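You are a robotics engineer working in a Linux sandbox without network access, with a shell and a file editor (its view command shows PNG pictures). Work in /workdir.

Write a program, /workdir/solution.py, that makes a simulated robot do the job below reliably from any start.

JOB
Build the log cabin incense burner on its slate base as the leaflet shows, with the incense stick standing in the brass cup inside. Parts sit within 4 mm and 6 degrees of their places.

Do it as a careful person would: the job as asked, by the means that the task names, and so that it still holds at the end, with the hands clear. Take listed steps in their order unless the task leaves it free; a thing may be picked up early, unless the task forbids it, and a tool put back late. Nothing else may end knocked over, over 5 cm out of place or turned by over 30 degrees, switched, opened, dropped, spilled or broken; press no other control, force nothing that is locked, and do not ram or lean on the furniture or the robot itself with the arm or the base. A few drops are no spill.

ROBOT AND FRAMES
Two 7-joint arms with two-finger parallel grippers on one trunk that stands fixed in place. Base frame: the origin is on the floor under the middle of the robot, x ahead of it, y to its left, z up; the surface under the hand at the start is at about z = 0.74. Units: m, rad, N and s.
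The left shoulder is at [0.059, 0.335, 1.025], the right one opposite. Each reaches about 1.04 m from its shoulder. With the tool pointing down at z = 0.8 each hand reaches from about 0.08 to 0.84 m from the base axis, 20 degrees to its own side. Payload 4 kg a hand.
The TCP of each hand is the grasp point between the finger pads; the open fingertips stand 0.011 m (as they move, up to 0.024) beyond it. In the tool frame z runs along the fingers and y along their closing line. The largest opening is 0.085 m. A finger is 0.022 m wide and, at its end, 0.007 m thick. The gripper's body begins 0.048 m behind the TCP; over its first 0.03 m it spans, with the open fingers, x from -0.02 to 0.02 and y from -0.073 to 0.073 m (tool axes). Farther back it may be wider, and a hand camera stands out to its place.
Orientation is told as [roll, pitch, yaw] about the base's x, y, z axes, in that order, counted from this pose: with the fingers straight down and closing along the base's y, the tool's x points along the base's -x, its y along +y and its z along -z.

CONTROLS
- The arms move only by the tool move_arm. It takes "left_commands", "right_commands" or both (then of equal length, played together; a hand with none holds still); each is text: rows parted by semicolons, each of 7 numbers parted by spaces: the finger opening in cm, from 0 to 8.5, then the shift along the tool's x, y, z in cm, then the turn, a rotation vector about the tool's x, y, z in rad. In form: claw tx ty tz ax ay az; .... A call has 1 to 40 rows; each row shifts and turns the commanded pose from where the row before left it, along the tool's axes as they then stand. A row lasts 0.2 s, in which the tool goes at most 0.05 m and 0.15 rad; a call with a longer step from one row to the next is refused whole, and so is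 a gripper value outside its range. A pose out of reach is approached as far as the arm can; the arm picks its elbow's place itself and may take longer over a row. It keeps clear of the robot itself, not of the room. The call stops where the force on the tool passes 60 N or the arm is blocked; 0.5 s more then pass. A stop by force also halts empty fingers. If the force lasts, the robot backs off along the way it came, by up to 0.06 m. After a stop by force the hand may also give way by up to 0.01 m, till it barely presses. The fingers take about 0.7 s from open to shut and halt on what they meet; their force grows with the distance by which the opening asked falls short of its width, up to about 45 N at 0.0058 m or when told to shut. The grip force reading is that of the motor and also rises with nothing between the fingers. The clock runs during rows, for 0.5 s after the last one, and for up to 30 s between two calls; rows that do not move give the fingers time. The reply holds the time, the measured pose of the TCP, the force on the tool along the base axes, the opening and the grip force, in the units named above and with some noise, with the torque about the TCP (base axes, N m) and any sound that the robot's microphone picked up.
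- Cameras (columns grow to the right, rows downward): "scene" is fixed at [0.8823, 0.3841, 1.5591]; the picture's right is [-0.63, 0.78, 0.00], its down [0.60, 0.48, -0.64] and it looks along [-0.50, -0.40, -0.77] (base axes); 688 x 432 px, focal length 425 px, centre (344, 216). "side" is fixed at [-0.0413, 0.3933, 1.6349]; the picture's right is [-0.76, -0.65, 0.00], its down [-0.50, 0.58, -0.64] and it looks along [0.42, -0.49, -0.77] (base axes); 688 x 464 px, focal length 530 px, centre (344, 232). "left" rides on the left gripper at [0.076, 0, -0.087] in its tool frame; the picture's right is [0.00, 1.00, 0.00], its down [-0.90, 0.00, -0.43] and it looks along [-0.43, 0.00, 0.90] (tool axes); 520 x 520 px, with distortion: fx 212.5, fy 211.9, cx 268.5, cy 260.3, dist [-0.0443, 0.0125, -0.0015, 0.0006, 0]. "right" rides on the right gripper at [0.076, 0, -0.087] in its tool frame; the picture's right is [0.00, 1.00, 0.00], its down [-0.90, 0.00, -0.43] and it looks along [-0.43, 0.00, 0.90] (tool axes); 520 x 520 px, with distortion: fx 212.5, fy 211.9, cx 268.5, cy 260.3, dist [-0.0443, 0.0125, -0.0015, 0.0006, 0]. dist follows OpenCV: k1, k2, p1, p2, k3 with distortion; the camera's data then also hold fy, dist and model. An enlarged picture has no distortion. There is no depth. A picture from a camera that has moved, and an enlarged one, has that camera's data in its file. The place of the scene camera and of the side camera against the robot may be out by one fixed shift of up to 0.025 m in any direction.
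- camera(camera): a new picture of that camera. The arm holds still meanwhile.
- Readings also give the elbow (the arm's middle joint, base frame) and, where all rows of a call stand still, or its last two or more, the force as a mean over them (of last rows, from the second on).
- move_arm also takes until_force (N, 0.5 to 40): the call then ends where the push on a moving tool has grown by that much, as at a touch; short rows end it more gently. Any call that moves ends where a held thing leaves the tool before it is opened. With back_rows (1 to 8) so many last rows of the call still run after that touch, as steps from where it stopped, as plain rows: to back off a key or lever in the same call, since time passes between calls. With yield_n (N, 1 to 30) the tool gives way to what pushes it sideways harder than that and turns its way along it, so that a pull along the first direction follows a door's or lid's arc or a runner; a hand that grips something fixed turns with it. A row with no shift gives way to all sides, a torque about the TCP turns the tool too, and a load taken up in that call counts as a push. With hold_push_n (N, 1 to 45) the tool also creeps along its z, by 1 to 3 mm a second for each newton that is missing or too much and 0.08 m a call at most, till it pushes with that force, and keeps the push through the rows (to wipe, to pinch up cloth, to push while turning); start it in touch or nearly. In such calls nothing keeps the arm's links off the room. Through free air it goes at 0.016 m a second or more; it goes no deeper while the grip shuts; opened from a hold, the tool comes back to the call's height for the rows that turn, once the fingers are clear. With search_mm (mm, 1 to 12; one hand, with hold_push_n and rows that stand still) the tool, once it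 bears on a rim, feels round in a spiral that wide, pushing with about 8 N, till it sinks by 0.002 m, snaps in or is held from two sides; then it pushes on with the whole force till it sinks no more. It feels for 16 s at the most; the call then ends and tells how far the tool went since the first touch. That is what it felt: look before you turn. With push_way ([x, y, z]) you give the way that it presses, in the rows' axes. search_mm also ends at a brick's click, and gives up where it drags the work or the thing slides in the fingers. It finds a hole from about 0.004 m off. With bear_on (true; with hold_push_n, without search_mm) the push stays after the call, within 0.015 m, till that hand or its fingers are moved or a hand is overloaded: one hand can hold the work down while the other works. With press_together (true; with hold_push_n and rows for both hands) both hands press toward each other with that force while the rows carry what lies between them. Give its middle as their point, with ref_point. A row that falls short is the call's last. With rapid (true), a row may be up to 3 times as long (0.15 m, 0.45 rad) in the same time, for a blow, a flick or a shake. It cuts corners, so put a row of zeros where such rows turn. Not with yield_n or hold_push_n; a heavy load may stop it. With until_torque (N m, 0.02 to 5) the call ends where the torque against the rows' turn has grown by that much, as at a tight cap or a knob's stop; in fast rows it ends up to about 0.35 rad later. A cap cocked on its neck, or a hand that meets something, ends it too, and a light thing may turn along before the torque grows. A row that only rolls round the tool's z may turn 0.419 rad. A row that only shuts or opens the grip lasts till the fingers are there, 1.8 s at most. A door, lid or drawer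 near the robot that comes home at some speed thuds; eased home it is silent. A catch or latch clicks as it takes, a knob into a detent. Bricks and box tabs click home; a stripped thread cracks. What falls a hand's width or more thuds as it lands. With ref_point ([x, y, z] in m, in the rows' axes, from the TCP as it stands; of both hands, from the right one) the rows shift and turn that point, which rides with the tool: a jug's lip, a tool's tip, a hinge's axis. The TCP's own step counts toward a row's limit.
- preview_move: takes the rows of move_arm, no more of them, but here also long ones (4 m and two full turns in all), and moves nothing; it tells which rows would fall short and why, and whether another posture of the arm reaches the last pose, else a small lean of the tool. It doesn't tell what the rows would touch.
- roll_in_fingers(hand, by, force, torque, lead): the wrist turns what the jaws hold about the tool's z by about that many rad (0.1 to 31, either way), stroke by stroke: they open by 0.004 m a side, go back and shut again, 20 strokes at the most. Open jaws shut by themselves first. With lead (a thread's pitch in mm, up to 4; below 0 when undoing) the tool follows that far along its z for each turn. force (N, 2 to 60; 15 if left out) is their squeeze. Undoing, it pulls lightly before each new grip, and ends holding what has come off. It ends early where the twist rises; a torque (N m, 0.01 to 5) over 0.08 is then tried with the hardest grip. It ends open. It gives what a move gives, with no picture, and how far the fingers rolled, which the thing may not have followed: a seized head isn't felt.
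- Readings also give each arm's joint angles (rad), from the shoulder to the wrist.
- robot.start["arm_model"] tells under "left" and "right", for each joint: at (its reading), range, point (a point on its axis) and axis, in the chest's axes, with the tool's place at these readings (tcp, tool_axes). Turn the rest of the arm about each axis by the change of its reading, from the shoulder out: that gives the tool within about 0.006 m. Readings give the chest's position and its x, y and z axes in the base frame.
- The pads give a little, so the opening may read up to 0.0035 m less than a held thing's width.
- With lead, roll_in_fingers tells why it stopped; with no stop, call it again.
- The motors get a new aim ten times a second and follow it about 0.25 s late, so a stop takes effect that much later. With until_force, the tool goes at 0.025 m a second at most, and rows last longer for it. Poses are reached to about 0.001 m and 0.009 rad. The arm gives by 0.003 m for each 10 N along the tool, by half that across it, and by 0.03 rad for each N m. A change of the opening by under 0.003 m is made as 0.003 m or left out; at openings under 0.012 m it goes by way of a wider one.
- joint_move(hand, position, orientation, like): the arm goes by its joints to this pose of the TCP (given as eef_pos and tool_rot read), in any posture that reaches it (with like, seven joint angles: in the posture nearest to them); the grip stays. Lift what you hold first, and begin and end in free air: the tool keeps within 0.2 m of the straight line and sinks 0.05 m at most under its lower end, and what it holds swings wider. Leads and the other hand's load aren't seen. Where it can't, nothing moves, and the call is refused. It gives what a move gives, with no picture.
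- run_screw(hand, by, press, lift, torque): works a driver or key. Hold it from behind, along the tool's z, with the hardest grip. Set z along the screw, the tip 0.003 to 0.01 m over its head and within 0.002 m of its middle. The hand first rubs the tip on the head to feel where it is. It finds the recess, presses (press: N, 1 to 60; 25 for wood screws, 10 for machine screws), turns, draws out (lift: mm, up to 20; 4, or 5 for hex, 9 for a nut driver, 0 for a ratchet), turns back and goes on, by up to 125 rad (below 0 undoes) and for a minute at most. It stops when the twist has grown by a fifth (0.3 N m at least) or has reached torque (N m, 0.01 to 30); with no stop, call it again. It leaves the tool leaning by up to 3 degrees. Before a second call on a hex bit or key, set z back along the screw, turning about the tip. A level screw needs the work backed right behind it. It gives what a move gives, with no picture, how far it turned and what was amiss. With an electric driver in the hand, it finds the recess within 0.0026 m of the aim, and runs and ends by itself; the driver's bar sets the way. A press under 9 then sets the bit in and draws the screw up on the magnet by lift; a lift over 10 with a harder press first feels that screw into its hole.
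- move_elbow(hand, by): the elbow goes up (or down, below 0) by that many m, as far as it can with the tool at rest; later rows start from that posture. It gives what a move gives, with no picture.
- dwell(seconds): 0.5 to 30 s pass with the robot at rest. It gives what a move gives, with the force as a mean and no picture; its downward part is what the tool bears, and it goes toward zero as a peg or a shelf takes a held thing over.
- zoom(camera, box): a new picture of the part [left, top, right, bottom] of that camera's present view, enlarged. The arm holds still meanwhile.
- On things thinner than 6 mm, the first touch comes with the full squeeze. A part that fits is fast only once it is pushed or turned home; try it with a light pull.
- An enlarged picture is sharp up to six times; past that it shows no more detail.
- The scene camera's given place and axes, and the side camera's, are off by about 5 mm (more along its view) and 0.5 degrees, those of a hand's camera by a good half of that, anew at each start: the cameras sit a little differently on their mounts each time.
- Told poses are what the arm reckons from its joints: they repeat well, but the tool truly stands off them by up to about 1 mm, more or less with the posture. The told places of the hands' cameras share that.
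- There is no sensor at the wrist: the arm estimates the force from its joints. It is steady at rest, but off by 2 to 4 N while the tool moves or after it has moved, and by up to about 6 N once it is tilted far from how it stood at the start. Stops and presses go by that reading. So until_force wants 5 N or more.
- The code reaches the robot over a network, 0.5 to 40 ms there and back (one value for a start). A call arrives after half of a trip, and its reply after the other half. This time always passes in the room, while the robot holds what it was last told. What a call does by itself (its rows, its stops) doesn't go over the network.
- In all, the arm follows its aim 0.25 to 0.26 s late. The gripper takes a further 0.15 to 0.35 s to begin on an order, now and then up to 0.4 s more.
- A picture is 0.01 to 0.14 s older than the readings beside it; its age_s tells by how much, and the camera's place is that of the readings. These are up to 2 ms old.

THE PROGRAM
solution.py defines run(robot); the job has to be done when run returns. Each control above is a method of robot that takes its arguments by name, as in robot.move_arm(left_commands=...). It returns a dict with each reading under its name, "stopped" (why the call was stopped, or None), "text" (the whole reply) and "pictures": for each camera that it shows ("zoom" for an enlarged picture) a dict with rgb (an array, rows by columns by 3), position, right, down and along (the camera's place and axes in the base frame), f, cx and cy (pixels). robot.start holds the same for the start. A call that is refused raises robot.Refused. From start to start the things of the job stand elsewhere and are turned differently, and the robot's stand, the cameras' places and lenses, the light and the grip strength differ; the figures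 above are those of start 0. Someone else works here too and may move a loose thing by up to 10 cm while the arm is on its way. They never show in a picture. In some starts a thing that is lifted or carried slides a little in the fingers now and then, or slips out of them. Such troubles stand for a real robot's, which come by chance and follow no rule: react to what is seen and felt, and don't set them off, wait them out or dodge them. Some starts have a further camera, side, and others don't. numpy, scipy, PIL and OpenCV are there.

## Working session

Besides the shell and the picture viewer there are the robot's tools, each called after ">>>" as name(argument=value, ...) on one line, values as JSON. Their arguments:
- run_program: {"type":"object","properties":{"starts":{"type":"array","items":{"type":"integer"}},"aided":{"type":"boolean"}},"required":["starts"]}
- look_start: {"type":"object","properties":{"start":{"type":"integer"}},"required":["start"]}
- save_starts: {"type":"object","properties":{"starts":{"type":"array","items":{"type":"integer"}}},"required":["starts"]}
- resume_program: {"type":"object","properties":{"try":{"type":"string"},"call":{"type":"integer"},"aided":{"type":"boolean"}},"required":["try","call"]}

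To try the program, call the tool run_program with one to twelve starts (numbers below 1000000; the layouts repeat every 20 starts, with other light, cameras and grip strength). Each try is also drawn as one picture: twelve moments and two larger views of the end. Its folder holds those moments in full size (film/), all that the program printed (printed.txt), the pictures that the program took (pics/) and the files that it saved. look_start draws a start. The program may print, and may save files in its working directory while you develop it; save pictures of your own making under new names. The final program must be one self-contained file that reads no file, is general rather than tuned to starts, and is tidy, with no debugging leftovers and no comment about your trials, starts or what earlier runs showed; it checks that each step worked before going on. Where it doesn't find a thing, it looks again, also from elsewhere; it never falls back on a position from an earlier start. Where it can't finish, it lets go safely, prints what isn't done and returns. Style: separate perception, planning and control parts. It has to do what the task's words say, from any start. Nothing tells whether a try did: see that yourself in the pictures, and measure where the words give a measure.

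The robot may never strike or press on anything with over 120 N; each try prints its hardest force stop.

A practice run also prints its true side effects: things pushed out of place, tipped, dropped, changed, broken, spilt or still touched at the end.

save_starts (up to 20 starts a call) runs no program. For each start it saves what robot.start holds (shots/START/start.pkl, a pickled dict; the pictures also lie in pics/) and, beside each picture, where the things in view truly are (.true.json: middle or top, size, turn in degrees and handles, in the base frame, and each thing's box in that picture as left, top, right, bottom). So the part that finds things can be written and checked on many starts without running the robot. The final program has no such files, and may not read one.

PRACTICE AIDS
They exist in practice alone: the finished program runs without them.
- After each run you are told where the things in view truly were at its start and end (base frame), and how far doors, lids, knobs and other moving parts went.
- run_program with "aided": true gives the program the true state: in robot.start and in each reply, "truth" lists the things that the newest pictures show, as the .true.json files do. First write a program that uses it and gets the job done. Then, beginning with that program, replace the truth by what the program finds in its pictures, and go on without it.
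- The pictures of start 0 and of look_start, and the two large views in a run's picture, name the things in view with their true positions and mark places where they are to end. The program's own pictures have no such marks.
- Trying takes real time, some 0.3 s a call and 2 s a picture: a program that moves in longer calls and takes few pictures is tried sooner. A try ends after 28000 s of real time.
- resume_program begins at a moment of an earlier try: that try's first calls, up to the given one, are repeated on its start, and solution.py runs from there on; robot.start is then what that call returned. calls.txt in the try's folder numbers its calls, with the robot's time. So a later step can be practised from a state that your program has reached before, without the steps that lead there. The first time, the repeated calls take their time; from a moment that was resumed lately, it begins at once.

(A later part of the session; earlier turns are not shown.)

```bash
cd /workdir && sed -n 1001,1500p solution.py
```

```text
    x = turn(-lean) @ T[:3, 0]
    return np.arctan2(x[1], x[0]), lean


class Reach:
    """An elbow-up model of one arm; its methods take one tool pose or a stack of them."""

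    def __init__(self, start, side):
        model = start["arm_model"][side]
        shoulder, elbow, wrist = np.array(model["point"])[[1, 3, 5]]
        self.shoulder = np.array(start["chest position"]) + shoulder @ np.array(start["chest axes"])
        self.upper, self.fore = np.linalg.norm(elbow - shoulder), np.linalg.norm(wrist - elbow)
        self.hand = np.linalg.norm(model["tcp"] - wrist)
        self.twist_sign = -np.sign(model["axis"][6][2])

    def wrist(self, T):
        return T[..., :3, 3] - self.hand * T[..., :3, 2] - self.shoulder

    def bearing(self, T):
        wrist = self.wrist(T)
        return np.arctan2(wrist[..., 1], wrist[..., 0])

    def posture(self, T):
        """The wrist's distance from the shoulder, its bend and its twist."""
        wrist, x, z = self.wrist(T), T[..., :3, 0], T[..., :3, 2]
        span = np.linalg.norm(wrist, axis=-1)
        out = unit(wrist)
        up = unit(UP - out * out[..., 2:])
        cosine = np.clip((span ** 2 + self.fore ** 2 - self.upper ** 2) / (2 * span * self.fore), -1, 1)[..., None]
        forearm = cosine * out - np.sqrt(1 - cosine ** 2) * up
        hinge = unit(np.cross(forearm, z))
        bend = np.arccos(np.clip((forearm * z).sum(-1), -1, 1))
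        bend = np.where((hinge * np.cross(UP, out)).sum(-1) > 0, bend, -bend)
        return span, bend, np.arctan2(-(x * hinge).sum(-1), (x * np.cross(z, hinge)).sum(-1))

    def strain(self, T):
        """Zero for an easy pose, rising towards the joints' ends, infinite beyond them."""
        span, bend, twist = self.posture(T)
        margins = np.array([(FARTHEST - span) / 0.04, (span - NEAREST) / 0.06, (bend - 0.25) / 0.35,
                            (1.95 - bend) / 0.2, (MOST_TWIST - np.abs(twist)) / 0.6])
        return np.where(margins.min(0) < 0, np.inf, 1.5 * (np.maximum(1 - margins, 0) ** 2).sum(0))

    def pulled_in(self, T):
        """The pose moved level, towards or away from the shoulder, till the wrist is within reach. The upper
        arm has to lean forward, as the shoulder winds up when it swings round the vertical."""
        wrist = self.wrist(T)
        level = np.hypot(*wrist[:2])
        near, far = np.sqrt(np.maximum(np.array([NEAREST + 0.01, FARTHEST - 0.003]) ** 2 - wrist[2] ** 2, 0.2 ** 2))
        leaning = np.sqrt(max(self.fore ** 2 - (self.upper - wrist[2]) ** 2, 0)) + 0.04
        return shifted(T, np.r_[wrist[:2], 0] * (np.clip(level, max(near, leaning), far) / level - 1))

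    def sweep(self, start, twist, goal):
        """Poses from start, where the wrist has this twist, to goal, turning the way the wrist can."""
        (heading0, lean0), (heading1, lean1) = heading_and_lean(start), heading_and_lean(goal)
        about_right = self.bearing(goal) - self.bearing(start) - (self.posture(goal)[2] - twist)
        swing = about_right + wrap(heading1 - heading0 - about_right)
        count = int(max(distance(start, goal) / 0.046, np.hypot(swing, np.linalg.norm(lean1 - lean0)) / 0.14)) + 1
        return [pose(start[:3, 3] + s * (goal[:3, 3] - start[:3, 3]),
                     tool_rotation(heading0 + s * swing, lean0 + s * (lean1 - lean0)))
                for s in np.linspace(0, 1, count + 1)]


# ---------------------------------------------------------------------------
# Planning: the leaflet's steps and the state of the table
# ---------------------------------------------------------------------------

SEATED = 0.0035


class Slot:
    """A part's place on the base, and the offset from which it is let down (mm, degrees)."""

    def __init__(self, kind, x, y, z, turned=0, entry=(0, 0, 20)):
        self.kind = kind
        self.place = pose(np.array([x, y, z]) * MM) @ about("z", turned)
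        self.entry = np.array(entry) * MM


def course(number):
    height = SLATE_TOP + number * COURSE
    if number % 2:
        return [Slot(SHORT_LOG, x, 0, height, 90) for x in both(SHORT_WALL)]
    return [Slot(LONG_LOG, 0, y, height) for y in both(LONG_WALL)]


STEPS = [[Slot(STICK, 0, 0, 18.5, entry=(0, 0, 15))],
         course(1), course(2), course(3), course(4),
         [Slot(DOORWAY, 0, -80.7, SLATE_TOP, entry=(0, -3, 12))],
         [Slot(GABLE, x, 0, SLATE_TOP + 4 * COURSE, 90) for x in both(SHORT_WALL)],
         [Slot(ROOF, 0, 0, EAVES, entry=(0, 0, 22))],
         [Slot(CHIMNEY, 0, 0, EAVES + 78)]]
SLOTS = [slot for step in STEPS for slot in step]


def cloud_of(finds):
    return np.vstack([np.empty((0, 3))] + [apply(find.pose, find.kind.skin) for find in finds])


class Scene:
    """What is believed to stand where."""

    def __init__(self):
        self.table = WORK_AREA
        self.base = None
        self.built = []
        self.loose = []

    def cabin(self):
        """The base and what is built on it, as one rigid shape."""
        return BASE.shape + [(slot.kind.solid, slot.place) for slot in self.built]

    def guide(self):
        """The shape by which the next part is aimed, and the rest of the cabin. As the roof can slide along
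        its ridge, it is aimed by the slate alone, and the chimney by the roof alone."""
        cabin, kinds = self.cabin(), [slot.kind for slot in self.open_slots()]
        only = BASE if ROOF in kinds else ROOF if CHIMNEY in kinds else None
        if only is None:
            return cabin, []
        return ([piece for piece in cabin if piece[0] is only.solid],
                [piece for piece in cabin if piece[0] is not only.solid])

    def finds(self, without=()):
        cabin = [] if self.base is None else [Find(BASE, self.base)]
        cabin += [Find(slot.kind, self.base @ slot.place) for slot in self.built]
        return cabin + [find for find in self.loose if not any(find is other for other in without)]

    def cloud(self, without=()):
        return cloud_of(self.finds(without))

    def add(self, find):
        """Notes a find: as built if it sits in a slot, else as loose."""
        seats = [slot for slot in SLOTS
                 if slot.kind is find.kind and find.kind.mismatch(self.base @ slot.place, find.pose) < SEATED]
        if not seats:
            self.loose.append(find)
        elif seats[0] not in self.built:
            self.built.append(seats[0])

    def remove(self, find):
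        self.loose = [other for other in self.loose if other is not find]

    def loose_of(self, kind):
        return [find for find in self.loose if find.kind is kind]

    def missing(self):
        """The kinds of which a part is not accounted for."""
        kinds = [thing.kind for thing in self.built + self.loose]
        return [kind for kind in PARTS if kinds.count(kind) < kind.count]

    def open_slots(self):
        """The empty slots of the first step that is not done."""
        steps = ([slot for slot in step if slot not in self.built] for step in STEPS)
        return next((step for step in steps if step), [])

    def places(self, kind):
        """Where parts of this kind are still to go."""
        return [self.base @ slot.place for slot in SLOTS if slot.kind is kind and slot not in self.built]

    def exposed(self):
        """The built parts that nothing holds down or hides."""
        def covers(upper, lower):
            if upper.kind is ROOF:
                return lower.kind not in (ROOF, CHIMNEY)
            higher = upper.kind is GABLE or upper.kind in LOGS and upper.place[2, 3] > lower.place[2, 3]
            return higher and lower.kind in LOGS
        return [slot for slot in self.built if not any(covers(other, slot) for other in self.built)]

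    def in_the_way(self):
        """The loose parts that lie on the base or lean on the cabin, the highest first."""
        def over_base(find):
            flat = apply(inverse(self.base) @ find.pose, find.kind.skin)[:, :2]
            return ((flat > BASE.solid.low[:2]) & (flat < BASE.solid.high[:2])).all(1).any()
        strays = [find for find in self.loose if find.rest is None and over_base(find)]
        return sorted(strays, key=lambda find: -apply(find.pose, find.kind.solid.middle)[2])


# ---------------------------------------------------------------------------
# Planning: ways to hold a part, and the room that the hand needs
# ---------------------------------------------------------------------------

# For an upright part: where the pads take it (mm), their turn from closing along y, the width
# there, and how far below that point the fingers may reach.
GRIP_SPOTS = {STICK: ((0, 0, 22), 0, 14, 9), SHORT_LOG: ((0, 0, 0), 0, 26, 8.5), LONG_LOG: ((0, 0, 0), 0, 26, 8.5),
              DOORWAY: ((0, 4, 46), 90, 37.8, 12), GABLE: ((0, 0, 40), 0, 26, 13), ROOF: ((0, 0, 68), 0, 32, 10),
              CHIMNEY: ((0, 0, 20), 0, 32, 12)}
LEANS = (0, 12, -12, 24, -24, 36)
# How the tool may lean (degrees) or stand off (mm) sideways, along the fingers' closing line.
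SIDEWAYS = ((0, 0), (0, 2.5), (0, -2.5), (5, 0), (-5, 0), (10, 0), (-10, 0), (16, 0), (-16, 0))

# For a part that lies anyhow: where it can be pinched (mm), along which of its axes, and the width there.
CLOSING = {"x": about("z", 90), "y": np.eye(4), "z": about("x", 90), "y+z": about("x", 45), "y-z": about("x", -45),
           "slope": about("x", 55.3)}
LOG_FLATS = (("y", 26), ("z", 26), ("y+z", 27.6), ("y-z", 27.6))
PINCHES = {STICK: [((0, 0, 21), "y", 14), ((0, 0, 15), "z", 30)],
           SHORT_LOG: [((x, 0, 0), *flats) for x in (0, 22, 68) for flats in LOG_FLATS],
           LONG_LOG: [((x, 0, 0), *flats) for x in (0, 22, 42, 88) for flats in LOG_FLATS],
           DOORWAY: [((0, 10.8, 40), "x", 37.8), ((0, 0, 8), "x", 44), ((0, 10.8, 40), "y", 8.1), ((0, 0, 8), "y", 30)],
           GABLE: [((x, 0, z), "y", 26) for x, z in ((0, 40), (0, 14), (32, 26), (48, 20))] + [((0, 0, 31.5), "z", 63)],
           ROOF: [((0, 0, 68), "y", 32), ((0, 0, 84), "x", 14)] + [((x, 71, 13.5), "slope", 5.2) for x in (-30, 0, 30)],
           CHIMNEY: [((0, 0, 17), "y", 32), ((0, 0, 17), "z", 34)]}
# Where on the pad the pinch falls (mm from its middle line and from its tip), and what that costs.
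PAD_SPOTS = ((0, 8.5, 0.0), (0, 4.5, 0.8), (7.5, 3.2, 1.5), (-7.5, 3.2, 1.5))
GRASP_ROOM, RELEASE_ROOM = 0.014, 0.008
CLEAR, GRAZING = 0.8 * MM, -1.0 * MM

Load = collections.namedtuple("Load", "kind held width")
Grip = collections.namedtuple("Grip", "load take slack cost")


def clear_of_part(kind, tool, width):
    return hand_solid(round(width + 8)).clearance(apply(inverse(tool), kind.skin)).min() > 1.5 * MM


@functools.cache
def upright_grips(kind):
    """Grips from the part's top. `take` is the tool's pose in the part's frame before the fingers shut;
    where the tool leans or stands off sideways, the part aligns itself as they shut."""
    spot, heading, width, depth = GRIP_SPOTS[kind]
    sideways = SIDEWAYS if kind in (GABLE, *LOGS) else SIDEWAYS[:1]
    grips = []
    for flip, lean in itertools.product((0, 180) if kind.folds == 1 else (0,), np.radians(LEANS)):
        pads = pose(np.array(spot) * MM, tool_rotation(np.radians(heading + flip)) @ turn((0, lean, 0)))
        behind = pose((0, 0, (depth - 11 * abs(np.sin(lean))) / np.cos(lean) * MM - fingertip(width * MM)))
        if clear_of_part(kind, pads @ behind, width):
            load = Load(kind, inverse(pads @ behind), width * MM)
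            for S, (side, aside) in itertools.product(kind.symmetries, sideways):
                cost = (lean / (0.3 if lean > 0 else 0.16)) ** 2 + (side / 4.6) ** 2 + 0.5 * abs(aside)
                take = S @ pads @ pose((0, aside * MM, 0)) @ about("x", side) @ behind
                grips.append(Grip(load, take, (0.05 if kind is GABLE else 0.01) * np.radians(abs(side)), cost))
    return grips


@functools.cache
def any_grips(kind, step=10, pad_spots=PAD_SPOTS):
    """Grips from all round the part, so many degrees apart."""
    grips = []
    for (spot, axis, width), flip, degrees, (aside, beyond, cost) in itertools.product(
            PINCHES[kind], (0, 180), range(0, 360, step), pad_spots):
        pads = pose(np.array(spot) * MM) @ CLOSING[axis] @ about("y", degrees) @ about("z", flip)
        tool = pads @ pose((aside * MM, 0, beyond * MM - fingertip(width * MM)))
        if clear_of_part(kind, tool, width):
            load = Load(kind, inverse(tool), width * MM)
            lever = abs(spot[0]) / 50
            grips += [Grip(load, S @ tool, 0.0, cost + lever) for S in kind.symmetries]
    return grips


def room(solid, T, cloud, enough=0.03):
    """How far a solid at this pose stays from the points, up to what is enough."""
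    points = apply(inverse(T), cloud)
    near = ((points > solid.low - enough) & (points < solid.high + enough)).all(1)
    return float(solid.clearance(points[near]).min(initial=enough))


def lowest(solid, T):
    """How high over the table the solid's lowest point is."""
    return (T[..., 2, :3] @ solid.points.T).min(-1) + T[..., 2, 3] - TABLE_TOP


def backed(T, rise):
    """The tool drawn back from a grip by this height, with the fingers staying in their planes."""
    way = UP - T[:3, 1] * T[2, 1]
    return shifted(T, rise * way / max(way[2], 0.5))


def crowding(T, opening, cloud, least=CLEAR):
    """What it costs that the hand comes near to things at this pose and on its way there."""
    hand = hand_solid(round(opening / MM))
    gap = 0.007 if lowest(hand, T) > least + MM else least
    for rise in (0, 0.02, 0.045):
        if gap > least:
            gap = min(gap, room(hand, backed(T, rise), cloud, 0.007))
    return 6 * (1 - gap / 0.007) ** 2 if gap > least else np.inf


# ---------------------------------------------------------------------------
# Planning: where to take a part and where to put it
# ---------------------------------------------------------------------------

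# How steeply the fingers have to point down: when a grip is chosen, and at the least once the part is held.
STEEP_ENOUGH, STEEP_LIMIT = -0.6, -0.5
Pick = collections.namedtuple("Pick", "arm part grip opening cost")
Seat = collections.namedtuple("Seat", "slot place cost")


def pose_costs(arm, poses, steep=STEEP_ENOUGH):
    """How awkward a stack of tool poses is for the arm; those where it came to grief before cost more."""
    raised = poses.copy()
    raised[:, 2, 3] += 0.025
    across = np.maximum(-arm.sign * poses[:, 1, 3] - 0.1, 0)
    cost = np.maximum(arm.reach.strain(poses), arm.reach.strain(raised)) + (across / 0.2) ** 2
    cost += 0.15 * np.abs(arm.reach.posture(poses)[2] - arm.twist)
    for T in arm.setbacks:
        cost += 2 * (np.abs(poses - T) < [0.15, 0.15, 0.15, 0.02]).all((1, 2))
    return np.where(poses[:, 2, 2] < steep, cost, np.inf)


def cheapest(costs, surcharge, tolerance=0.0):
    """The index and total of the option that costs least with its surcharge, which is slow to reckon."""
    best, least = None, np.inf
    for k in np.argsort(costs):
        if costs[k] + tolerance >= least:
            break
        total = costs[k] + surcharge(k, least - costs[k])
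        if total < least:
            best, least = k, total
    return best, least


def plan_pick(scene, arms, parts, grips, onward, tolerance=0.0, least=CLEAR):
    """The easiest way to take one of the parts, or None. `onward(arm, load)` prices what follows."""
    takes = np.array([grip.take for grip in grips])
    options = list(itertools.product(arms, parts, grips))
    costs = []
    for arm, part in itertools.product(arms, parts):
        poses = part.pose @ takes
        leaning = 0 if part.rest == 0 else (1 + poses[:, 2, 2]) * 4
        costs.append(pose_costs(arm, poses) + [grip.cost for grip in grips] + leaning + 0.6 * arm.parked)
    clouds = {id(part): scene.cloud([part]) for part in parts}
    further, openings = {}, {}

    def surcharge(k, budget):
        arm, part, grip = options[k]
        key, shut = (arm, id(grip.load)), grip.load.width + grip.slack
        if further.get(key, 0) >= budget:
            return np.inf
        cost, openings[k] = min((penalty + crowding(part.pose @ grip.take, opening, clouds[id(part)], least), opening)
                                for opening, penalty in ((shut + GRASP_ROOM, 0.0), (shut + RELEASE_ROOM, 0.4)))
        if cost >= budget:
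            return np.inf
        if key not in further:
            further[key] = onward(arm, grip.load)
        return further[key] + cost

    best, cost = cheapest(np.concatenate(costs), surcharge, tolerance)
    return None if best is None else Pick(*options[best], openings[best], cost)


def plan_seat(scene, arm, load, slots, cloud, least=CLEAR):
    """The easiest way to put the load into one of the slots; its cost is infinite if there is none."""
    options = [(slot, slot.place @ S) for slot in slots for S in load.kind.symmetries]
    poses = scene.base @ np.array([place for _, place in options]) @ inverse(load.held)
    best, cost = cheapest(pose_costs(arm, poses),
                          lambda k, _: crowding(poses[k], load.width + RELEASE_ROOM, cloud, least))
    return Seat(*options[best or 0], cost)


def lies(load, rests, drop=0.0, steep=STEEP_LIMIT):
    """The poses in which the load can be let go, the hand staying off the table, from a height of `drop`
    at most; each with its rest's number and a cost, the best first."""
    options = [(number, load.kind.rests[number] @ S) for number in rests for S in load.kind.symmetries]
    poses = pose(TABLE_TOP * UP) @ np.array([lie for _, lie in options]) @ inverse(load.held)
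    heights = np.maximum(2 * MM - lowest(hand_solid(round((load.width + RELEASE_ROOM) / MM)), poses), 0)
    costs = 4 * (1 + poses[:, 2, 2]) + 300 * heights
    return [(options[k][0], shifted(options[k][1], heights[k] * UP), costs[k]) for k in np.argsort(costs)
            if poses[k, 2, 2] < steep and heights[k] <= drop]


def lie_cost(load, rests):
    return min((cost for _, _, cost in lies(load, rests, 0.0, STEEP_ENOUGH)), default=np.inf)


def upright_lies(load):
    return lies(load, [0], 0.002)


def on_table(scene, kind, places, margin):
    """For a stack of poses of a thing: whether it stays this far from the table's edges."""
    corners = places[:, :2, :3] @ kind.hull.points.T + places[:, :2, 3:]
    return (corners.min(2) > scene.table[0] + margin).all(1) & (corners.max(2) < scene.table[1] - margin).all(1)


def plan_landing(scene, arm, load):
    """A find that tells where on the free table to set the load down, upright if that can be; or None."""
    kind, cloud = load.kind, scene.cloud()
    spots = itertools.product(np.arange(0.24, 0.73, 0.03), np.arange(-0.45, 0.46, 0.03), range(0, 360, 30))
    spots = np.array([pose((x, y, TABLE_TOP)) @ about("z", heading) for x, y, heading in spots])
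    rests = range(len(kind.rests))
    for number, lie, _ in upright_lies(load)[:1] + lies(load, rests[1:])[:2] + lies(load, rests, 0.025)[:2]:
        places = spots @ lie
        poses = places @ inverse(load.held)
        costs = (pose_costs(arm, poses, STEEP_LIMIT) + 4 * np.linalg.norm(poses[:, :2, 3] - arm.tool[:2, 3], axis=1)
                 + 6 * np.linalg.norm(poses[:, :2, 3] - [0.45, 0], axis=1))
        if number and kind not in LOGS:
            costs += 2 * np.abs(poses[:, :2, 1] @ arm.tool[:2, 1])

        def surcharge(k, budget):
            gap = room(kind.hull, places[k], cloud, 0.05)
            cost = 60 * (0.05 - gap) if gap > 0.02 else np.inf
            return cost + crowding(poses[k], load.width + GRASP_ROOM, cloud, GRAZING) if cost < budget else np.inf

        best, _ = cheapest(np.where(on_table(scene, kind, places, 0.05), costs, np.inf), surcharge)
        if best is not None:
            return Find(kind, places[best], 1.0, number)
    return None


Push = collections.namedtuple("Push", "arm part start shift")


def plan_push(scene, arms, parts):
    """How to push one of the parts, with shut fingers, to where there is more room round it; or None."""
    pushes, costs = [], []
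    for part, quarter, length in itertools.product(parts, range(4), (0.05, 0.12)):
        cloud, points = scene.cloud([part]), apply(part.pose, part.kind.hull.points)
        middle = apply(part.pose, part.kind.solid.middle)
        axis = min(part.pose[:3, :3].T, key=lambda axis: abs(axis[2]))
        heading = np.arctan2(axis[1], axis[0]) + quarter * np.pi / 2
        way = turn(heading * UP)[:, 0]
        places = np.array([shifted(part.pose, share * length * way) for share in np.linspace(0, 1, 9)])
        gaps = [room(part.kind.solid, place, cloud) for place in places]
        before, after = (np.linalg.norm(cloud[:, :2] - (middle + s * way)[:2], axis=1).min() for s in (0, length))
        if min(gaps) < min(gaps[0], 0) - 2 * MM or not on_table(scene, part.kind, places[-1:], -0.005)[0]:
            continue
        spot = middle - (((middle - points) @ way).max() + 0.021) * way
        spot[2] = max(points[:, 2].min(), TABLE_TOP) + 0.005 + fingertip(0)
        for arm, facing in itertools.product(arms, np.arange(4) * np.pi / 2):
            start = pose(spot, tool_rotation(heading + facing))
            stroke = np.array([shifted(start, share * length * way) for share in np.linspace(0, 1, 7)])
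            pushes.append(Push(arm, part, start, (length + 0.008) * way))
            costs.append(pose_costs(arm, stroke).max() + 100 * (before - min(after, 0.05)) + 5 * length
                         + (np.inf if min(room(hand_solid(0), T, cloud) for T in stroke) < CLEAR else 0))
    best, _ = cheapest(np.array(costs), lambda k, _: crowding(pushes[k].start, 0, scene.cloud()))
    return None if best is None else pushes[best]


MEETINGS = np.array([pose((x, y, TABLE_TOP + z)) @ about("z", heading) for x, y, z, heading in itertools.product(
    (0.38, 0.46, 0.54, 0.62), (0, 0.1, -0.1, 0.2, -0.2), (0.15, 0.2), (0, 25, -25, 50, -50))])
Handover = collections.namedtuple("Handover", "grip pose cost")


def giving_grips(kind):
    return any_grips(kind, 15, PAD_SPOTS[:2])


@functools.cache
def taking_grips(kind):
    """The grips with which the part can be set down upright."""
    grips = [grip._replace(cost=grip.cost + lie_cost(grip.load, [0])) for grip in any_grips(kind, 15, PAD_SPOTS[:1])]
    return [grip for grip in grips if np.isfinite(grip.cost)]


def plan_handover(giver, taker, load, cloud):
    """The grip with which the other hand takes the load over, and the load's pose then; infinite cost if none."""
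    kind, holding, grips = load.kind, inverse(load.held), taking_grips(load.kind)
    takes = np.array([grip.take for grip in grips])
    downs = unit(takes[:, :3, 2] + holding[:3, 2])
    spans = takes[:, :3, 3] - holding[:3, 3] - taker.reach.hand * (takes[:, :3, 2] - holding[:3, 2])
    spans -= downs * (spans * downs).sum(1, keepdims=True)
    possible = (downs @ holding[:3, 2] > -STEEP_ENOUGH) & (np.linalg.norm(spans, axis=1) > 0.28)
    chosen = {}

    def surcharge(k, budget):
        across = taker.sign * unit(spans[k])
        places = MEETINGS @ pose(rotation=np.array([np.cross(downs[k], across), across, -downs[k]]))
        places = places @ pose(-kind.solid.middle)
        costs = pose_costs(giver, places @ holding) + pose_costs(taker, places @ takes[k])
        costs += 10 * (MEETINGS[:, 2, 3] - MEETINGS[0, 2, 3])
        hands = [(holding, load.width + RELEASE_ROOM), (takes[k], grips[k].load.width + GRASP_ROOM)]
        for (tool, opening), (other, gap) in itertools.permutations(hands):
            obstacle = Find(hand_kind(round(gap / MM)), places[0] @ other)
            if costs.min() >= budget or np.isinf(crowding(places[0] @ tool, opening, cloud_of([obstacle]), 6 * MM)):
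                return np.inf
        bodies = [(kind.hull, np.eye(4))] + [(hand_solid(round(opening / MM)), tool) for tool, opening in hands]

        def nearness(j, _):
            gap = min(room(solid, places[j] @ local, cloud, 0.1) for solid, local in bodies)
            return 20 * (0.1 - gap) if gap > 0.03 else np.inf

        best, cost = cheapest(costs, nearness)
        chosen[k] = places[best or 0]
        return cost

    best, cost = cheapest(np.where(possible, [grip.cost for grip in grips], np.inf), surcharge)
    return Handover(grips[best or 0], chosen.get(best), cost)


# ---------------------------------------------------------------------------
# Planning: paths
# ---------------------------------------------------------------------------

EMPTY_HEIGHTS = (0.112, 0.137, 0.162, 0.192, 0.232, 0.282)
LOADED_HEIGHTS = (0.052, 0.07, 0.09, *EMPTY_HEIGHTS)


def view_pose(arm, spot, height, twist, lean=0.0):
    """A tool pose that puts the camera at this height over a spot, as near as the arm can."""
    bearing = np.arctan2(*(np.asarray(spot)[:2] - arm.reach.shoulder[:2])[::-1])
    R = tool_rotation(bearing - twist, lean * np.array([np.sin(bearing), -np.cos(bearing), 0]))
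    camera = np.r_[spot[0], spot[1], TABLE_TOP + height]
    return arm.reach.pulled_in(pose(camera - R @ arm.eye.mount[:3, 3], R))


def parking(arm):
    return view_pose(arm, (0.42, 0.63 * arm.sign), 0.4, np.clip(arm.twist, -1.2, 1.2))


def lifted(reach, T, height, bodies):
    """The pose raised till hand and load are this high over the table, and kept within reach."""
    low = min(lowest(solid, T @ local) for solid, local in bodies)
```

```bash
cd /workdir && sed -n 1501,1935p solution.py
```

```text
    return reach.pulled_in(shifted(T, max(height - low, 0) * UP))


def route(arm, goal, cloud):
    """A path up from where the tool is, over all that stands on the table, to a pose above the goal; or None."""
    bodies = [(hand_solid(round(max(arm.opening, arm.gap) / MM)), np.eye(4))]
    if arm.load:
        bodies.append((arm.load.kind.solid, arm.load.held))
    sweep = arm.reach.sweep(arm.tool, arm.twist, goal)
    best, widest = None, 0.0
    for height in LOADED_HEIGHTS if arm.load else EMPTY_HEIGHTS:
        path = [lifted(arm.reach, T, height, bodies) for T in sweep]
        gap = min(room(solid, T @ local, cloud) for T in path for solid, local in bodies)
        if gap > widest + 0.003:
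            best, widest = path, gap
        if gap > 0.02:
            break
    if best and best[0][2, 3] - arm.tool[2, 3] > 0.035:
        best.insert(0, arm.reach.pulled_in(shifted(arm.tool, 0.03 * UP)))
    return best


# ---------------------------------------------------------------------------
# Control: the arms with their grippers and cameras
# ---------------------------------------------------------------------------

WIDE_OPEN = 0.085
MOST_ROWS = 40
ROW_SHIFT, ROW_TURN = 0.049, 0.147
PARKED_JOINTS = (-0.7, 0.2, 0.0, 1.6, 0.0, 1.35)
FREE_AIR = TABLE_TOP + 0.28


class Trouble(Exception):
    """A step did not go as planned; things round `spot` may not be as believed."""

    def __init__(self, what, spot):
        super().__init__(what)
        self.spot = np.array(spot[:2])


class Stuck(Exception):
    """The job cannot be finished."""


def tool_reading(reply, side):
    rotation = Rotation.from_euler("xyz", reply[f"{side}_tool_rot"]).as_matrix()
    return pose(reply[f"{side}_eef_pos"], rotation @ FINGERS_DOWN)


class Arm:
    """One arm: where its tool is, what it holds, and the poses at which it came to grief."""

    def __init__(self, robot, side):
        self.robot, self.side = robot, side
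        self.sign = 1 if side == "left" else -1
        self.reach = Reach(robot.start, side)
        self.opening = WIDE_OPEN
        self.load = None
        self.parked = True
        self.setbacks = []
        self.eye = Eye(robot.start["pictures"][side], tool_reading(robot.start, side))
        self.read(robot.start)

    def read(self, reply):
        def reading(name):
            return reply[f"{self.side}_{name}"]
        self.told = tool_reading(reply, self.side)
        self.tool = shifted(self.told, self.eye.offset)
        self.gap = reading("finger_gap")
        self.twist = self.reach.twist_sign * reading("joint angles")[6]
        self.wound = abs(reading("joint angles")[0]) > 2.3 or abs(reading("joint angles")[2]) > 1.5
        self.stopped = reply["stopped"]

    def finds(self):
        """The hand and its load as things that stand in the room."""
        load = [Find(self.load.kind, self.tool @ self.load.held)] if self.load else []
        return [Find(hand_kind(round(self.gap / MM)), self.tool), *load]

    def rows(self, path):
        """The steps, in the tool's own axes, that lead along the poses; they are shorter with a load."""
        rows, last, pace = [], self.tool, 0.5 if self.load else 1.0
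        for T in path:
            count = int(max(distance(last, T) / ROW_SHIFT, angle(last, T) / ROW_TURN) / pace) + 1
            poses = [between(last, T, k / count) for k in range(count + 1)]
            for a, b in itertools.pairwise(poses):
                step = inverse(a) @ b
                rows.append(np.r_[100 * step[:3, 3], turn_vector(step[:3, :3])])
            last = T
        return rows

    def text(self, rows):
        return ";".join(" ".join(f"{v:.4f}" for v in (100 * self.opening, *row)) for row in rows)

    def send(self, rows, **options):
        try:
            self.read(self.robot.move_arm(**{f"{self.side}_commands": self.text(rows)}, **options))
        except self.robot.Refused as refusal:
            raise Trouble(f"a move was refused: {refusal}", self.tool[:3, 3]) from refusal
        if self.load and self.gap < self.load.width - 0.0042:
            kind, self.load = self.load.kind, None
            raise Trouble(f"the {kind.name} slipped out of the fingers", self.tool[:3, 3])

    def move(self, path, settle=0, **options):
        """Follows the poses; tells whether the tool got to the last one."""
        for first in range(0, len(path), MOST_ROWS):
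            leg = path[first:first + MOST_ROWS]
            rows = self.rows(leg) + [np.zeros(6)] * settle
            for row in range(0, len(rows), MOST_ROWS):
                self.send(rows[row:row + MOST_ROWS], **options)
                if self.stopped:
                    return False
            if distance(self.tool, leg[-1]) > 0.012 or angle(self.tool, leg[-1]) > 0.06:
                return False
        return True

    def go(self, path, **options):
        """Follows the poses, or raises Trouble."""
        if not self.move(path, **options):
            self.setbacks.append(path[-1])
            raise Trouble(f"the {self.side} hand did not get to where it was sent", self.tool[:3, 3])

    def set_fingers(self, opening):
        self.opening = opening
        self.send([np.zeros(6)])

    def grasp(self, load):
        self.set_fingers(max(load.width - 0.006, 0.0))
        if abs(self.gap - load.width) > 0.004:
            self.set_fingers(min(max(self.gap, load.width) + RELEASE_ROOM, WIDE_OPEN))
            raise Trouble(f"the fingers did not take the {load.kind.name}", self.tool[:3, 3])
        self.load = load

    def release(self):
        load, self.load = self.load, None
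        self.set_fingers(load.width + RELEASE_ROOM)

    def back_off(self, settle=0):
        self.move([self.reach.pulled_in(backed(self.tool, rise)) for rise in (0.015, 0.04, 0.07)], settle=settle)

    def unwind(self):
        """Brings the arm back to its plain posture, high in the air, as a wound-up shoulder runs into its stop."""
        if self.tool[2, 3] < FREE_AIR:
            self.move([shifted(self.tool, (FREE_AIR + 0.04 - self.tool[2, 3]) * UP)])
        if self.stopped or self.tool[2, 3] < FREE_AIR:
            return
        orientation = Rotation.from_matrix(self.told[:3, :3] @ FINGERS_DOWN).as_euler("xyz")
        like = [*PARKED_JOINTS, float(self.reach.twist_sign * self.reach.posture(self.tool)[2])]
        with contextlib.suppress(self.robot.Refused):
            self.read(self.robot.joint_move(hand=self.side, position=self.told[:3, 3].tolist(),
                                            orientation=orientation.tolist(), like=like))

    def look(self, points=None, margin=0.0):
        """A picture of the points with this much room round them; without points, the whole view."""
        lens = self.eye.lens
        size = min(lens["rgb"].shape[:2])
        middle, half = np.full(2, size / 2), size / 2
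        if points is not None:
            local = apply(inverse(self.tool @ self.eye.mount), points)
            depth = np.maximum(local[:, 2:], 0.02)
            flat = np.vstack([(local[:, :2] + s * margin) / depth for s in (-1, 1)])
            flat *= 1 + lens["dist"][0] * np.minimum((flat ** 2).sum(1, keepdims=True), 1.5)
            pixels = np.clip(flat * lens["f"] + [lens["cx"], lens["cy"]], 0, size)
            half = np.clip(np.ptp(pixels, axis=0).max() / 2, size / 10, size / 2)
            middle = np.clip((pixels.min(0) + pixels.max(0)) / 2, half, size - half)
        corner, side = (middle - half).astype(int).tolist(), int(2 * half)
        data = self.robot.zoom(camera=self.side, box=[*corner, corner[0] + side, corner[1] + side])["pictures"]["zoom"]
        self.eye.compare(data, self.told)
        picture = Picture(data, self.eye, self.gap)
        self.tool = picture.tool
        return picture


class Crew:
    """Both arms: one works while the other waits at its side of the table."""

    def __init__(self, robot, scene):
        self.scene = scene
        self.arms = [Arm(robot, "right"), Arm(robot, "left")]
        self.arms[1].parked = False

    def other(self, arm):
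        return self.arms[arm is self.arms[0]]

    def way(self, arm, goal):
        path = route(arm, goal, cloud_of(self.scene.finds() + self.other(arm).finds()))
        if path is None:
            arm.setbacks.append(goal)
            raise Trouble(f"the {arm.side} hand has no clear way", goal[:3, 3])
        return path

    def travel(self, arm, goal, settle=2):
        """Takes the tool to a pose above the goal; an arm that has wound up first goes aside and unwinds."""
        if arm.wound:
            arm.move(self.way(arm, parking(arm)))
            arm.unwind()
        arm.go(self.way(arm, goal), settle=settle)

    def park(self, arm):
        self.travel(arm, parking(arm), settle=0)
        arm.parked = True

    def use(self, arm):
        other = self.other(arm)
        if not other.parked and not other.load:
            self.park(other)
        arm.parked = False
        return arm

    def arm_for(self, spot):
        return self.use(min(self.arms, key=lambda arm: -arm.sign * spot[1] + 0.12 * arm.parked))


# ---------------------------------------------------------------------------
# Looking: keeps the scene up to date with the hands' cameras
# ---------------------------------------------------------------------------

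SURVEY_HEIGHT, REVIEW_HEIGHT, CLOSE_HEIGHT = 0.43, 0.31, 0.24
REVIEW_REACH = 0.26
SURE, LIKELY, POSSIBLE, DOUBTFUL = 0.8, 0.55, 0.4, 0.3
CABIN_DOUBT = np.array([0.01, 0.01, 0.0008, 0.002, 0.002, 0.1])
ASKEW = np.array([0.003, 0.003, 0.0012, 0.03, 0.03, 0.06])
LOOSE_IN_HAND = np.array([0.008, 0.0006, 0.008, 0.02, 0.2, 0.02])
SUNK_IN_HAND = np.array([0.001, 0.0004, 0.008, 0.006, 0.012, 0.01])
FAST_IN_HAND = np.array([0.001, 0.0004, 0.0007, 0.006, 0.012, 0.01])
SLIDES = [(x, 0, z, 0, a, 0) for x, z, a in ((0.014, 0, 0), (-0.014, 0, 0), (0, 0.01, 0), (0, 0, 0.2), (0, 0, -0.2))]


def fit_with_retries(picture, kind, guess, others, frame, doubt, reaches, steps):
    """Fits a part; unless that is convincing, also from guesses moved by these steps in `frame`."""
    best = fit_shape([picture], kind.shape, guess, others, frame, doubt, reaches)
    for step in steps if best.score < 0.87 else ():
        moved = frame @ nudged(np.eye(4), np.array(step, float)) @ inverse(frame) @ guess
        fit = fit_shape([picture], kind.shape, moved, others, frame, doubt, reaches)
        if fit.score > best.score + 0.08:
            best = fit
    return best


class Lookout:
    """Decides from where to look, takes the pictures, and notes in the scene what they show."""

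    def __init__(self, crew, scene):
        self.crew, self.scene = crew, scene
        self.misses = []

    def shows(self, find, score, least):
        """Whether a thing shows well enough. One that was missed before, and then found again in the very
        same place, is only hard to see; it passes with half the score."""
        again = any(miss.kind is find.kind and find.kind.mismatch(miss.pose, find.pose) < 0.006 for miss in self.misses)
        if score > (least / 2 if again else least):
            return True
        self.misses.append(find)
        return False

    def view(self, arm, spot, height, twist=0.0, lean=0.0, points=None):
        """A picture from over a spot, or from as near to there as the hand gets."""
        arm.opening = WIDE_OPEN
        try:
            self.crew.travel(arm, view_pose(arm, spot, height, twist, lean))
        except Trouble:
            arm.back_off(settle=2)
        return arm.look(points, 0.025)

    def calibrate(self, arm):
        """Finds the base, and from several views of it the error of the camera's mount; gives the views."""
        twist = np.sign(arm.twist)
        for x, y in ((0.45, 0.08), (0.55, -0.02), (0.45, 0.25), (0.45, 0.08)):
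            first = self.view(arm, (x, y * arm.sign), SURVEY_HEIGHT, 1.8 * twist)
            arm.eye.white, arm.eye.error = table_colour(first), np.zeros(6)
            for base in search([first], Volume([first], WORK_AREA), [BASE]):
                self.scene.base = base.pose
                corners = apply(base.pose, BASE.hull.points)
                close = [self.view(arm, base.pose[:2, 3], CLOSE_HEIGHT, share * twist, lean, corners)
                         for share, lean in ((1.9, 0.0), (-1.5, 0.0), (0.0, 0.3))]
                fit = fit_shape([first, *close], BASE.shape, base.pose, eye=arm.eye, reaches=(14, 7, 3, 1.5, 1.2))
                if fit.score > SURE:
                    self.scene.base = fit.pose
                    return first, close
        raise Stuck("the slate base was not found")

    def survey(self):
        """Finds the table's edges and all that stands on it. The base, seen from aside on the way, also
        tells how each camera is turned about the vertical."""
        scene, pictures = self.scene, []
        for arm in self.crew.arms:
            first, close = self.calibrate(self.crew.use(arm))
            wide = [first] + [self.view(arm, (x, y * arm.sign), SURVEY_HEIGHT, lean=lean)
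                              for x, y, lean in ((0.68, 0.1, 0.25), (0.68, 0.4, 0.2), (0.44, 0.42, 0.0))]
            scene.base = fit_shape(wide + close, BASE.shape, scene.base, eye=arm.eye, reaches=(7, 3, 1.5, 1.2)).pose
            pictures += wide
        leaflet = search(pictures, Volume(pictures, WORK_AREA), [LEAFLET], scene.finds())
        scene.table = Volume(pictures, WORK_AREA, leaflet).table_outline()
        for arm in self.crew.arms:
            arm.eye.table = scene.table
        scene.loose = leaflet + search(pictures, Volume(pictures, WORK_AREA, leaflet), PARTS, scene.finds() + leaflet)

    def look_over(self, spot=None, least=LIKELY):
        """Looks closely round a spot, and then all over the table as long as a part is missing."""
        spots = [np.array(p) for p in itertools.product((0.38, 0.62), (0, 0.26, -0.26, 0.5, -0.5))]
        if spot is not None:
            self.review(spot, least)
            spots.sort(key=lambda other: np.linalg.norm(other - spot))
        for other in spots:
            if self.scene.missing():
                self.review(other, least)

    def review(self, spot, least):
        """Makes sure of everything near a spot, from four sides; a missing part has to show this well."""
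        scene, arm = self.scene, self.crew.arm_for(spot)
        out = unit(spot - arm.reach.shoulder[:2])
        pictures = [self.view(arm, spot + ahead * out + aside * out[::-1] * [-1, 1], REVIEW_HEIGHT)
                    for ahead, aside in ((-0.04, 0.0), (0.05, 0.12), (0.14, 0.0), (0.05, -0.12))]
        area = np.array([spot - REVIEW_REACH, spot + REVIEW_REACH])

        def near(T):
            return np.linalg.norm(T[:2, 3] - spot) < REVIEW_REACH - 0.04

        doubted = []
        if near(scene.base):
            self.find_cabin(pictures, area)
            for slot in scene.exposed():
                scene.built.remove(slot)
                doubted.append(Find(slot.kind, scene.base @ slot.place, rest=None))
        doubted += [find for find in scene.loose if find.kind in PARTS and near(find.pose)]
        for find in doubted:
            scene.remove(find)
        moved = self.confirm(pictures, doubted)
        for kind in scene.missing():
            while kind in scene.missing():
                guesses = search_stray(pictures, kind, scene.finds(), area)
                if not guesses or guesses[0].score < DOUBTFUL or not self.inspect(guesses[0], least, moved):
                    break
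        for find in moved:
            if find.kind in scene.missing() and not any(clash(find, other) for other in scene.finds()):
                if self.confirm(pictures, [find]):
                    self.inspect(find, POSSIBLE, [other for other in moved if other is not find])

    def confirm(self, pictures, finds):
        """Notes those of the finds that show where they were, or are hidden there; gives the others."""
        believed, moved = self.scene.finds() + finds, []
        for find in finds:
            if unmoved(pictures, find, [other for other in believed if other is not find]):
                self.scene.add(find)
            else:
                moved.append(find)
        return moved

    def find_cabin(self, pictures, area):
        """Fits the cabin where it is believed to be and, if it does not show there, searches the area."""
        scene = self.scene

        def fitted(guess):
            return fit_shape(best_views(pictures, BASE, guess, 4), scene.cabin(), guess, reaches=(10, 4, 2))

        fit = fitted(scene.base)
        if fit.score < LIKELY:
            fit = max([fit, *map(fitted, Volume(pictures, area).matches(BASE, 8))], key=lambda fit: fit.score)
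        if fit.score > DOUBTFUL:
            scene.base = fit.pose

    def inspect(self, guess, least, doubted=()):
        """Looks closely at a part from three sides, and notes it if it shows this well."""
        scene, kind = self.scene, guess.kind
        spot = apply(guess.pose, kind.solid.middle)[:2]
        arm, corners = self.crew.arm_for(spot), apply(guess.pose, kind.hull.points)
        bearing = np.arctan2(*(spot - arm.reach.shoulder[:2])[::-1])
        twist = wrap(2 * (bearing - np.arctan2(guess.pose[1, 0], guess.pose[0, 0]))) / 2 if kind in LOGS else 0.0
        ahead, aside = turn((bearing - twist) * UP)[:2, :2].T
        pictures = [self.view(arm, spot + 0.05 * ahead + shift * aside, REVIEW_HEIGHT, twist, points=corners)
                    for shift in (0.18, 0.0, -0.18)]
        area = spot + np.array([[-1], [1]]) * (kind.solid.radius + 0.04)
        guesses = [guess, *search_stray(pictures, kind, scene.finds(), area)[:3]]
        find = explain(pictures, kind, [guess.pose for guess in guesses], scene.finds(), scene.places(kind), doubted)
        if find.score > least:
            scene.add(find)
        return find.score > least

    def sight(self, arm, part, others):
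        """A part as the arm's camera sees it now; None if it does not lie about as believed."""
        kind = part.kind
        picture = arm.look(apply(part.pose, kind.hull.points), 0.02)
        frame = pose(apply(part.pose, kind.solid.middle))
        steps = [np.r_[shift * part.pose[:3, 0], 0, 0, 0] for shift in both(0.015)] if kind in LOGS else ()
        fit = fit_with_retries(picture, kind, part.pose, solids(others), frame,
                               ASKEW if part.rest is None else ON_TABLE, (7, 3, 1.2), steps)
        seen = part._replace(pose=fit.pose)
        same = angle(fit.pose, part.pose) < 0.5 and length_credit([picture], seen, others)
        return seen if same and self.shows(part, fit.score, min(0.6, 0.75 * part.score)) else None

    def sight_load(self, arm):
        """Sees where the part sits in the hand: as before, sunk a little, or moved anyhow between the
        pads, whichever is the least change that fits. Tells whether it was made out."""
        kind, others = arm.load.kind, solids(self.scene.finds() + self.crew.other(arm).finds()[:1])
        picture = arm.look(apply(arm.tool @ arm.load.held, kind.hull.points), 0.015)
        tool = arm.tool
        believed = tool @ arm.load.held
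        down = unit(tool[2, 1] * tool[:3, 1] - UP)
        frame = pose(tool[:3, 3], np.c_[np.cross(tool[:3, 1], down), tool[:3, 1], down])
        fits = [fit_shape([picture], kind.shape, believed, others, frame, FAST_IN_HAND, (2.5, 1.2)),
                fit_shape([picture], kind.shape, believed, others, frame, SUNK_IN_HAND, (8, 3, 1.2)),
                fit_with_retries(picture, kind, believed, others, frame, LOOSE_IN_HAND, (8, 3, 1.2), SLIDES)]
        fit = fits[np.argmin([(1.2 - fit.score) * penalty for fit, penalty in zip(fits, (1.0, 1.08, 1.25))])]
        if fit.score > DOUBTFUL:
            arm.load = arm.load._replace(held=inverse(tool) @ fit.pose)
        return fit.score > DOUBTFUL

    def follow_cabin(self, arm, newcomers):
        """Takes a picture of the cabin and corrects its pose if it shows well; gives the picture and the fit."""
        scene = self.scene
        picture = arm.look(apply(scene.base, BASE.hull.points), 0.03)
        guide, rest = scene.guide()
        others = [*solids(newcomers + scene.loose), *((solid, scene.base @ place) for solid, place in rest)]
        fit = fit_shape([picture], guide, scene.base, others, doubt=CABIN_DOUBT, reaches=(6, 2.5, 1.2))
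        if fit.score > LIKELY and fit.doubt[:2].max() < 0.5 * MM:
            scene.base = fit.pose
        return picture, fit

    def sight_cabin(self, arm):
        """Sees where the cabin stands, as far as it shows past the load."""
        _, fit = self.follow_cabin(arm, arm.finds()[1:])
        if fit.seen > 40 and not self.shows(Find(BASE, self.scene.base), fit.score, 0.45):
            raise Trouble("the cabin is not where it was", self.scene.base[:3, 3])

    def sits(self, arm, slot):
        """Whether a part that has just been let go shows in its slot; one that is hidden passes."""
        scene, kind = self.scene, slot.kind
        picture, _ = self.follow_cabin(arm, [Find(kind, scene.base @ slot.place)])
        place = scene.base @ slot.place
        if refit([picture], kind, place, scene.finds(), SEAT_PLAY, (2,)).seen < 10:
            return True
        best = explain([picture], kind, [place], scene.finds(), [place])
        return best.score > 0.45 and kind.mismatch(best.pose, place) < SEATED
```

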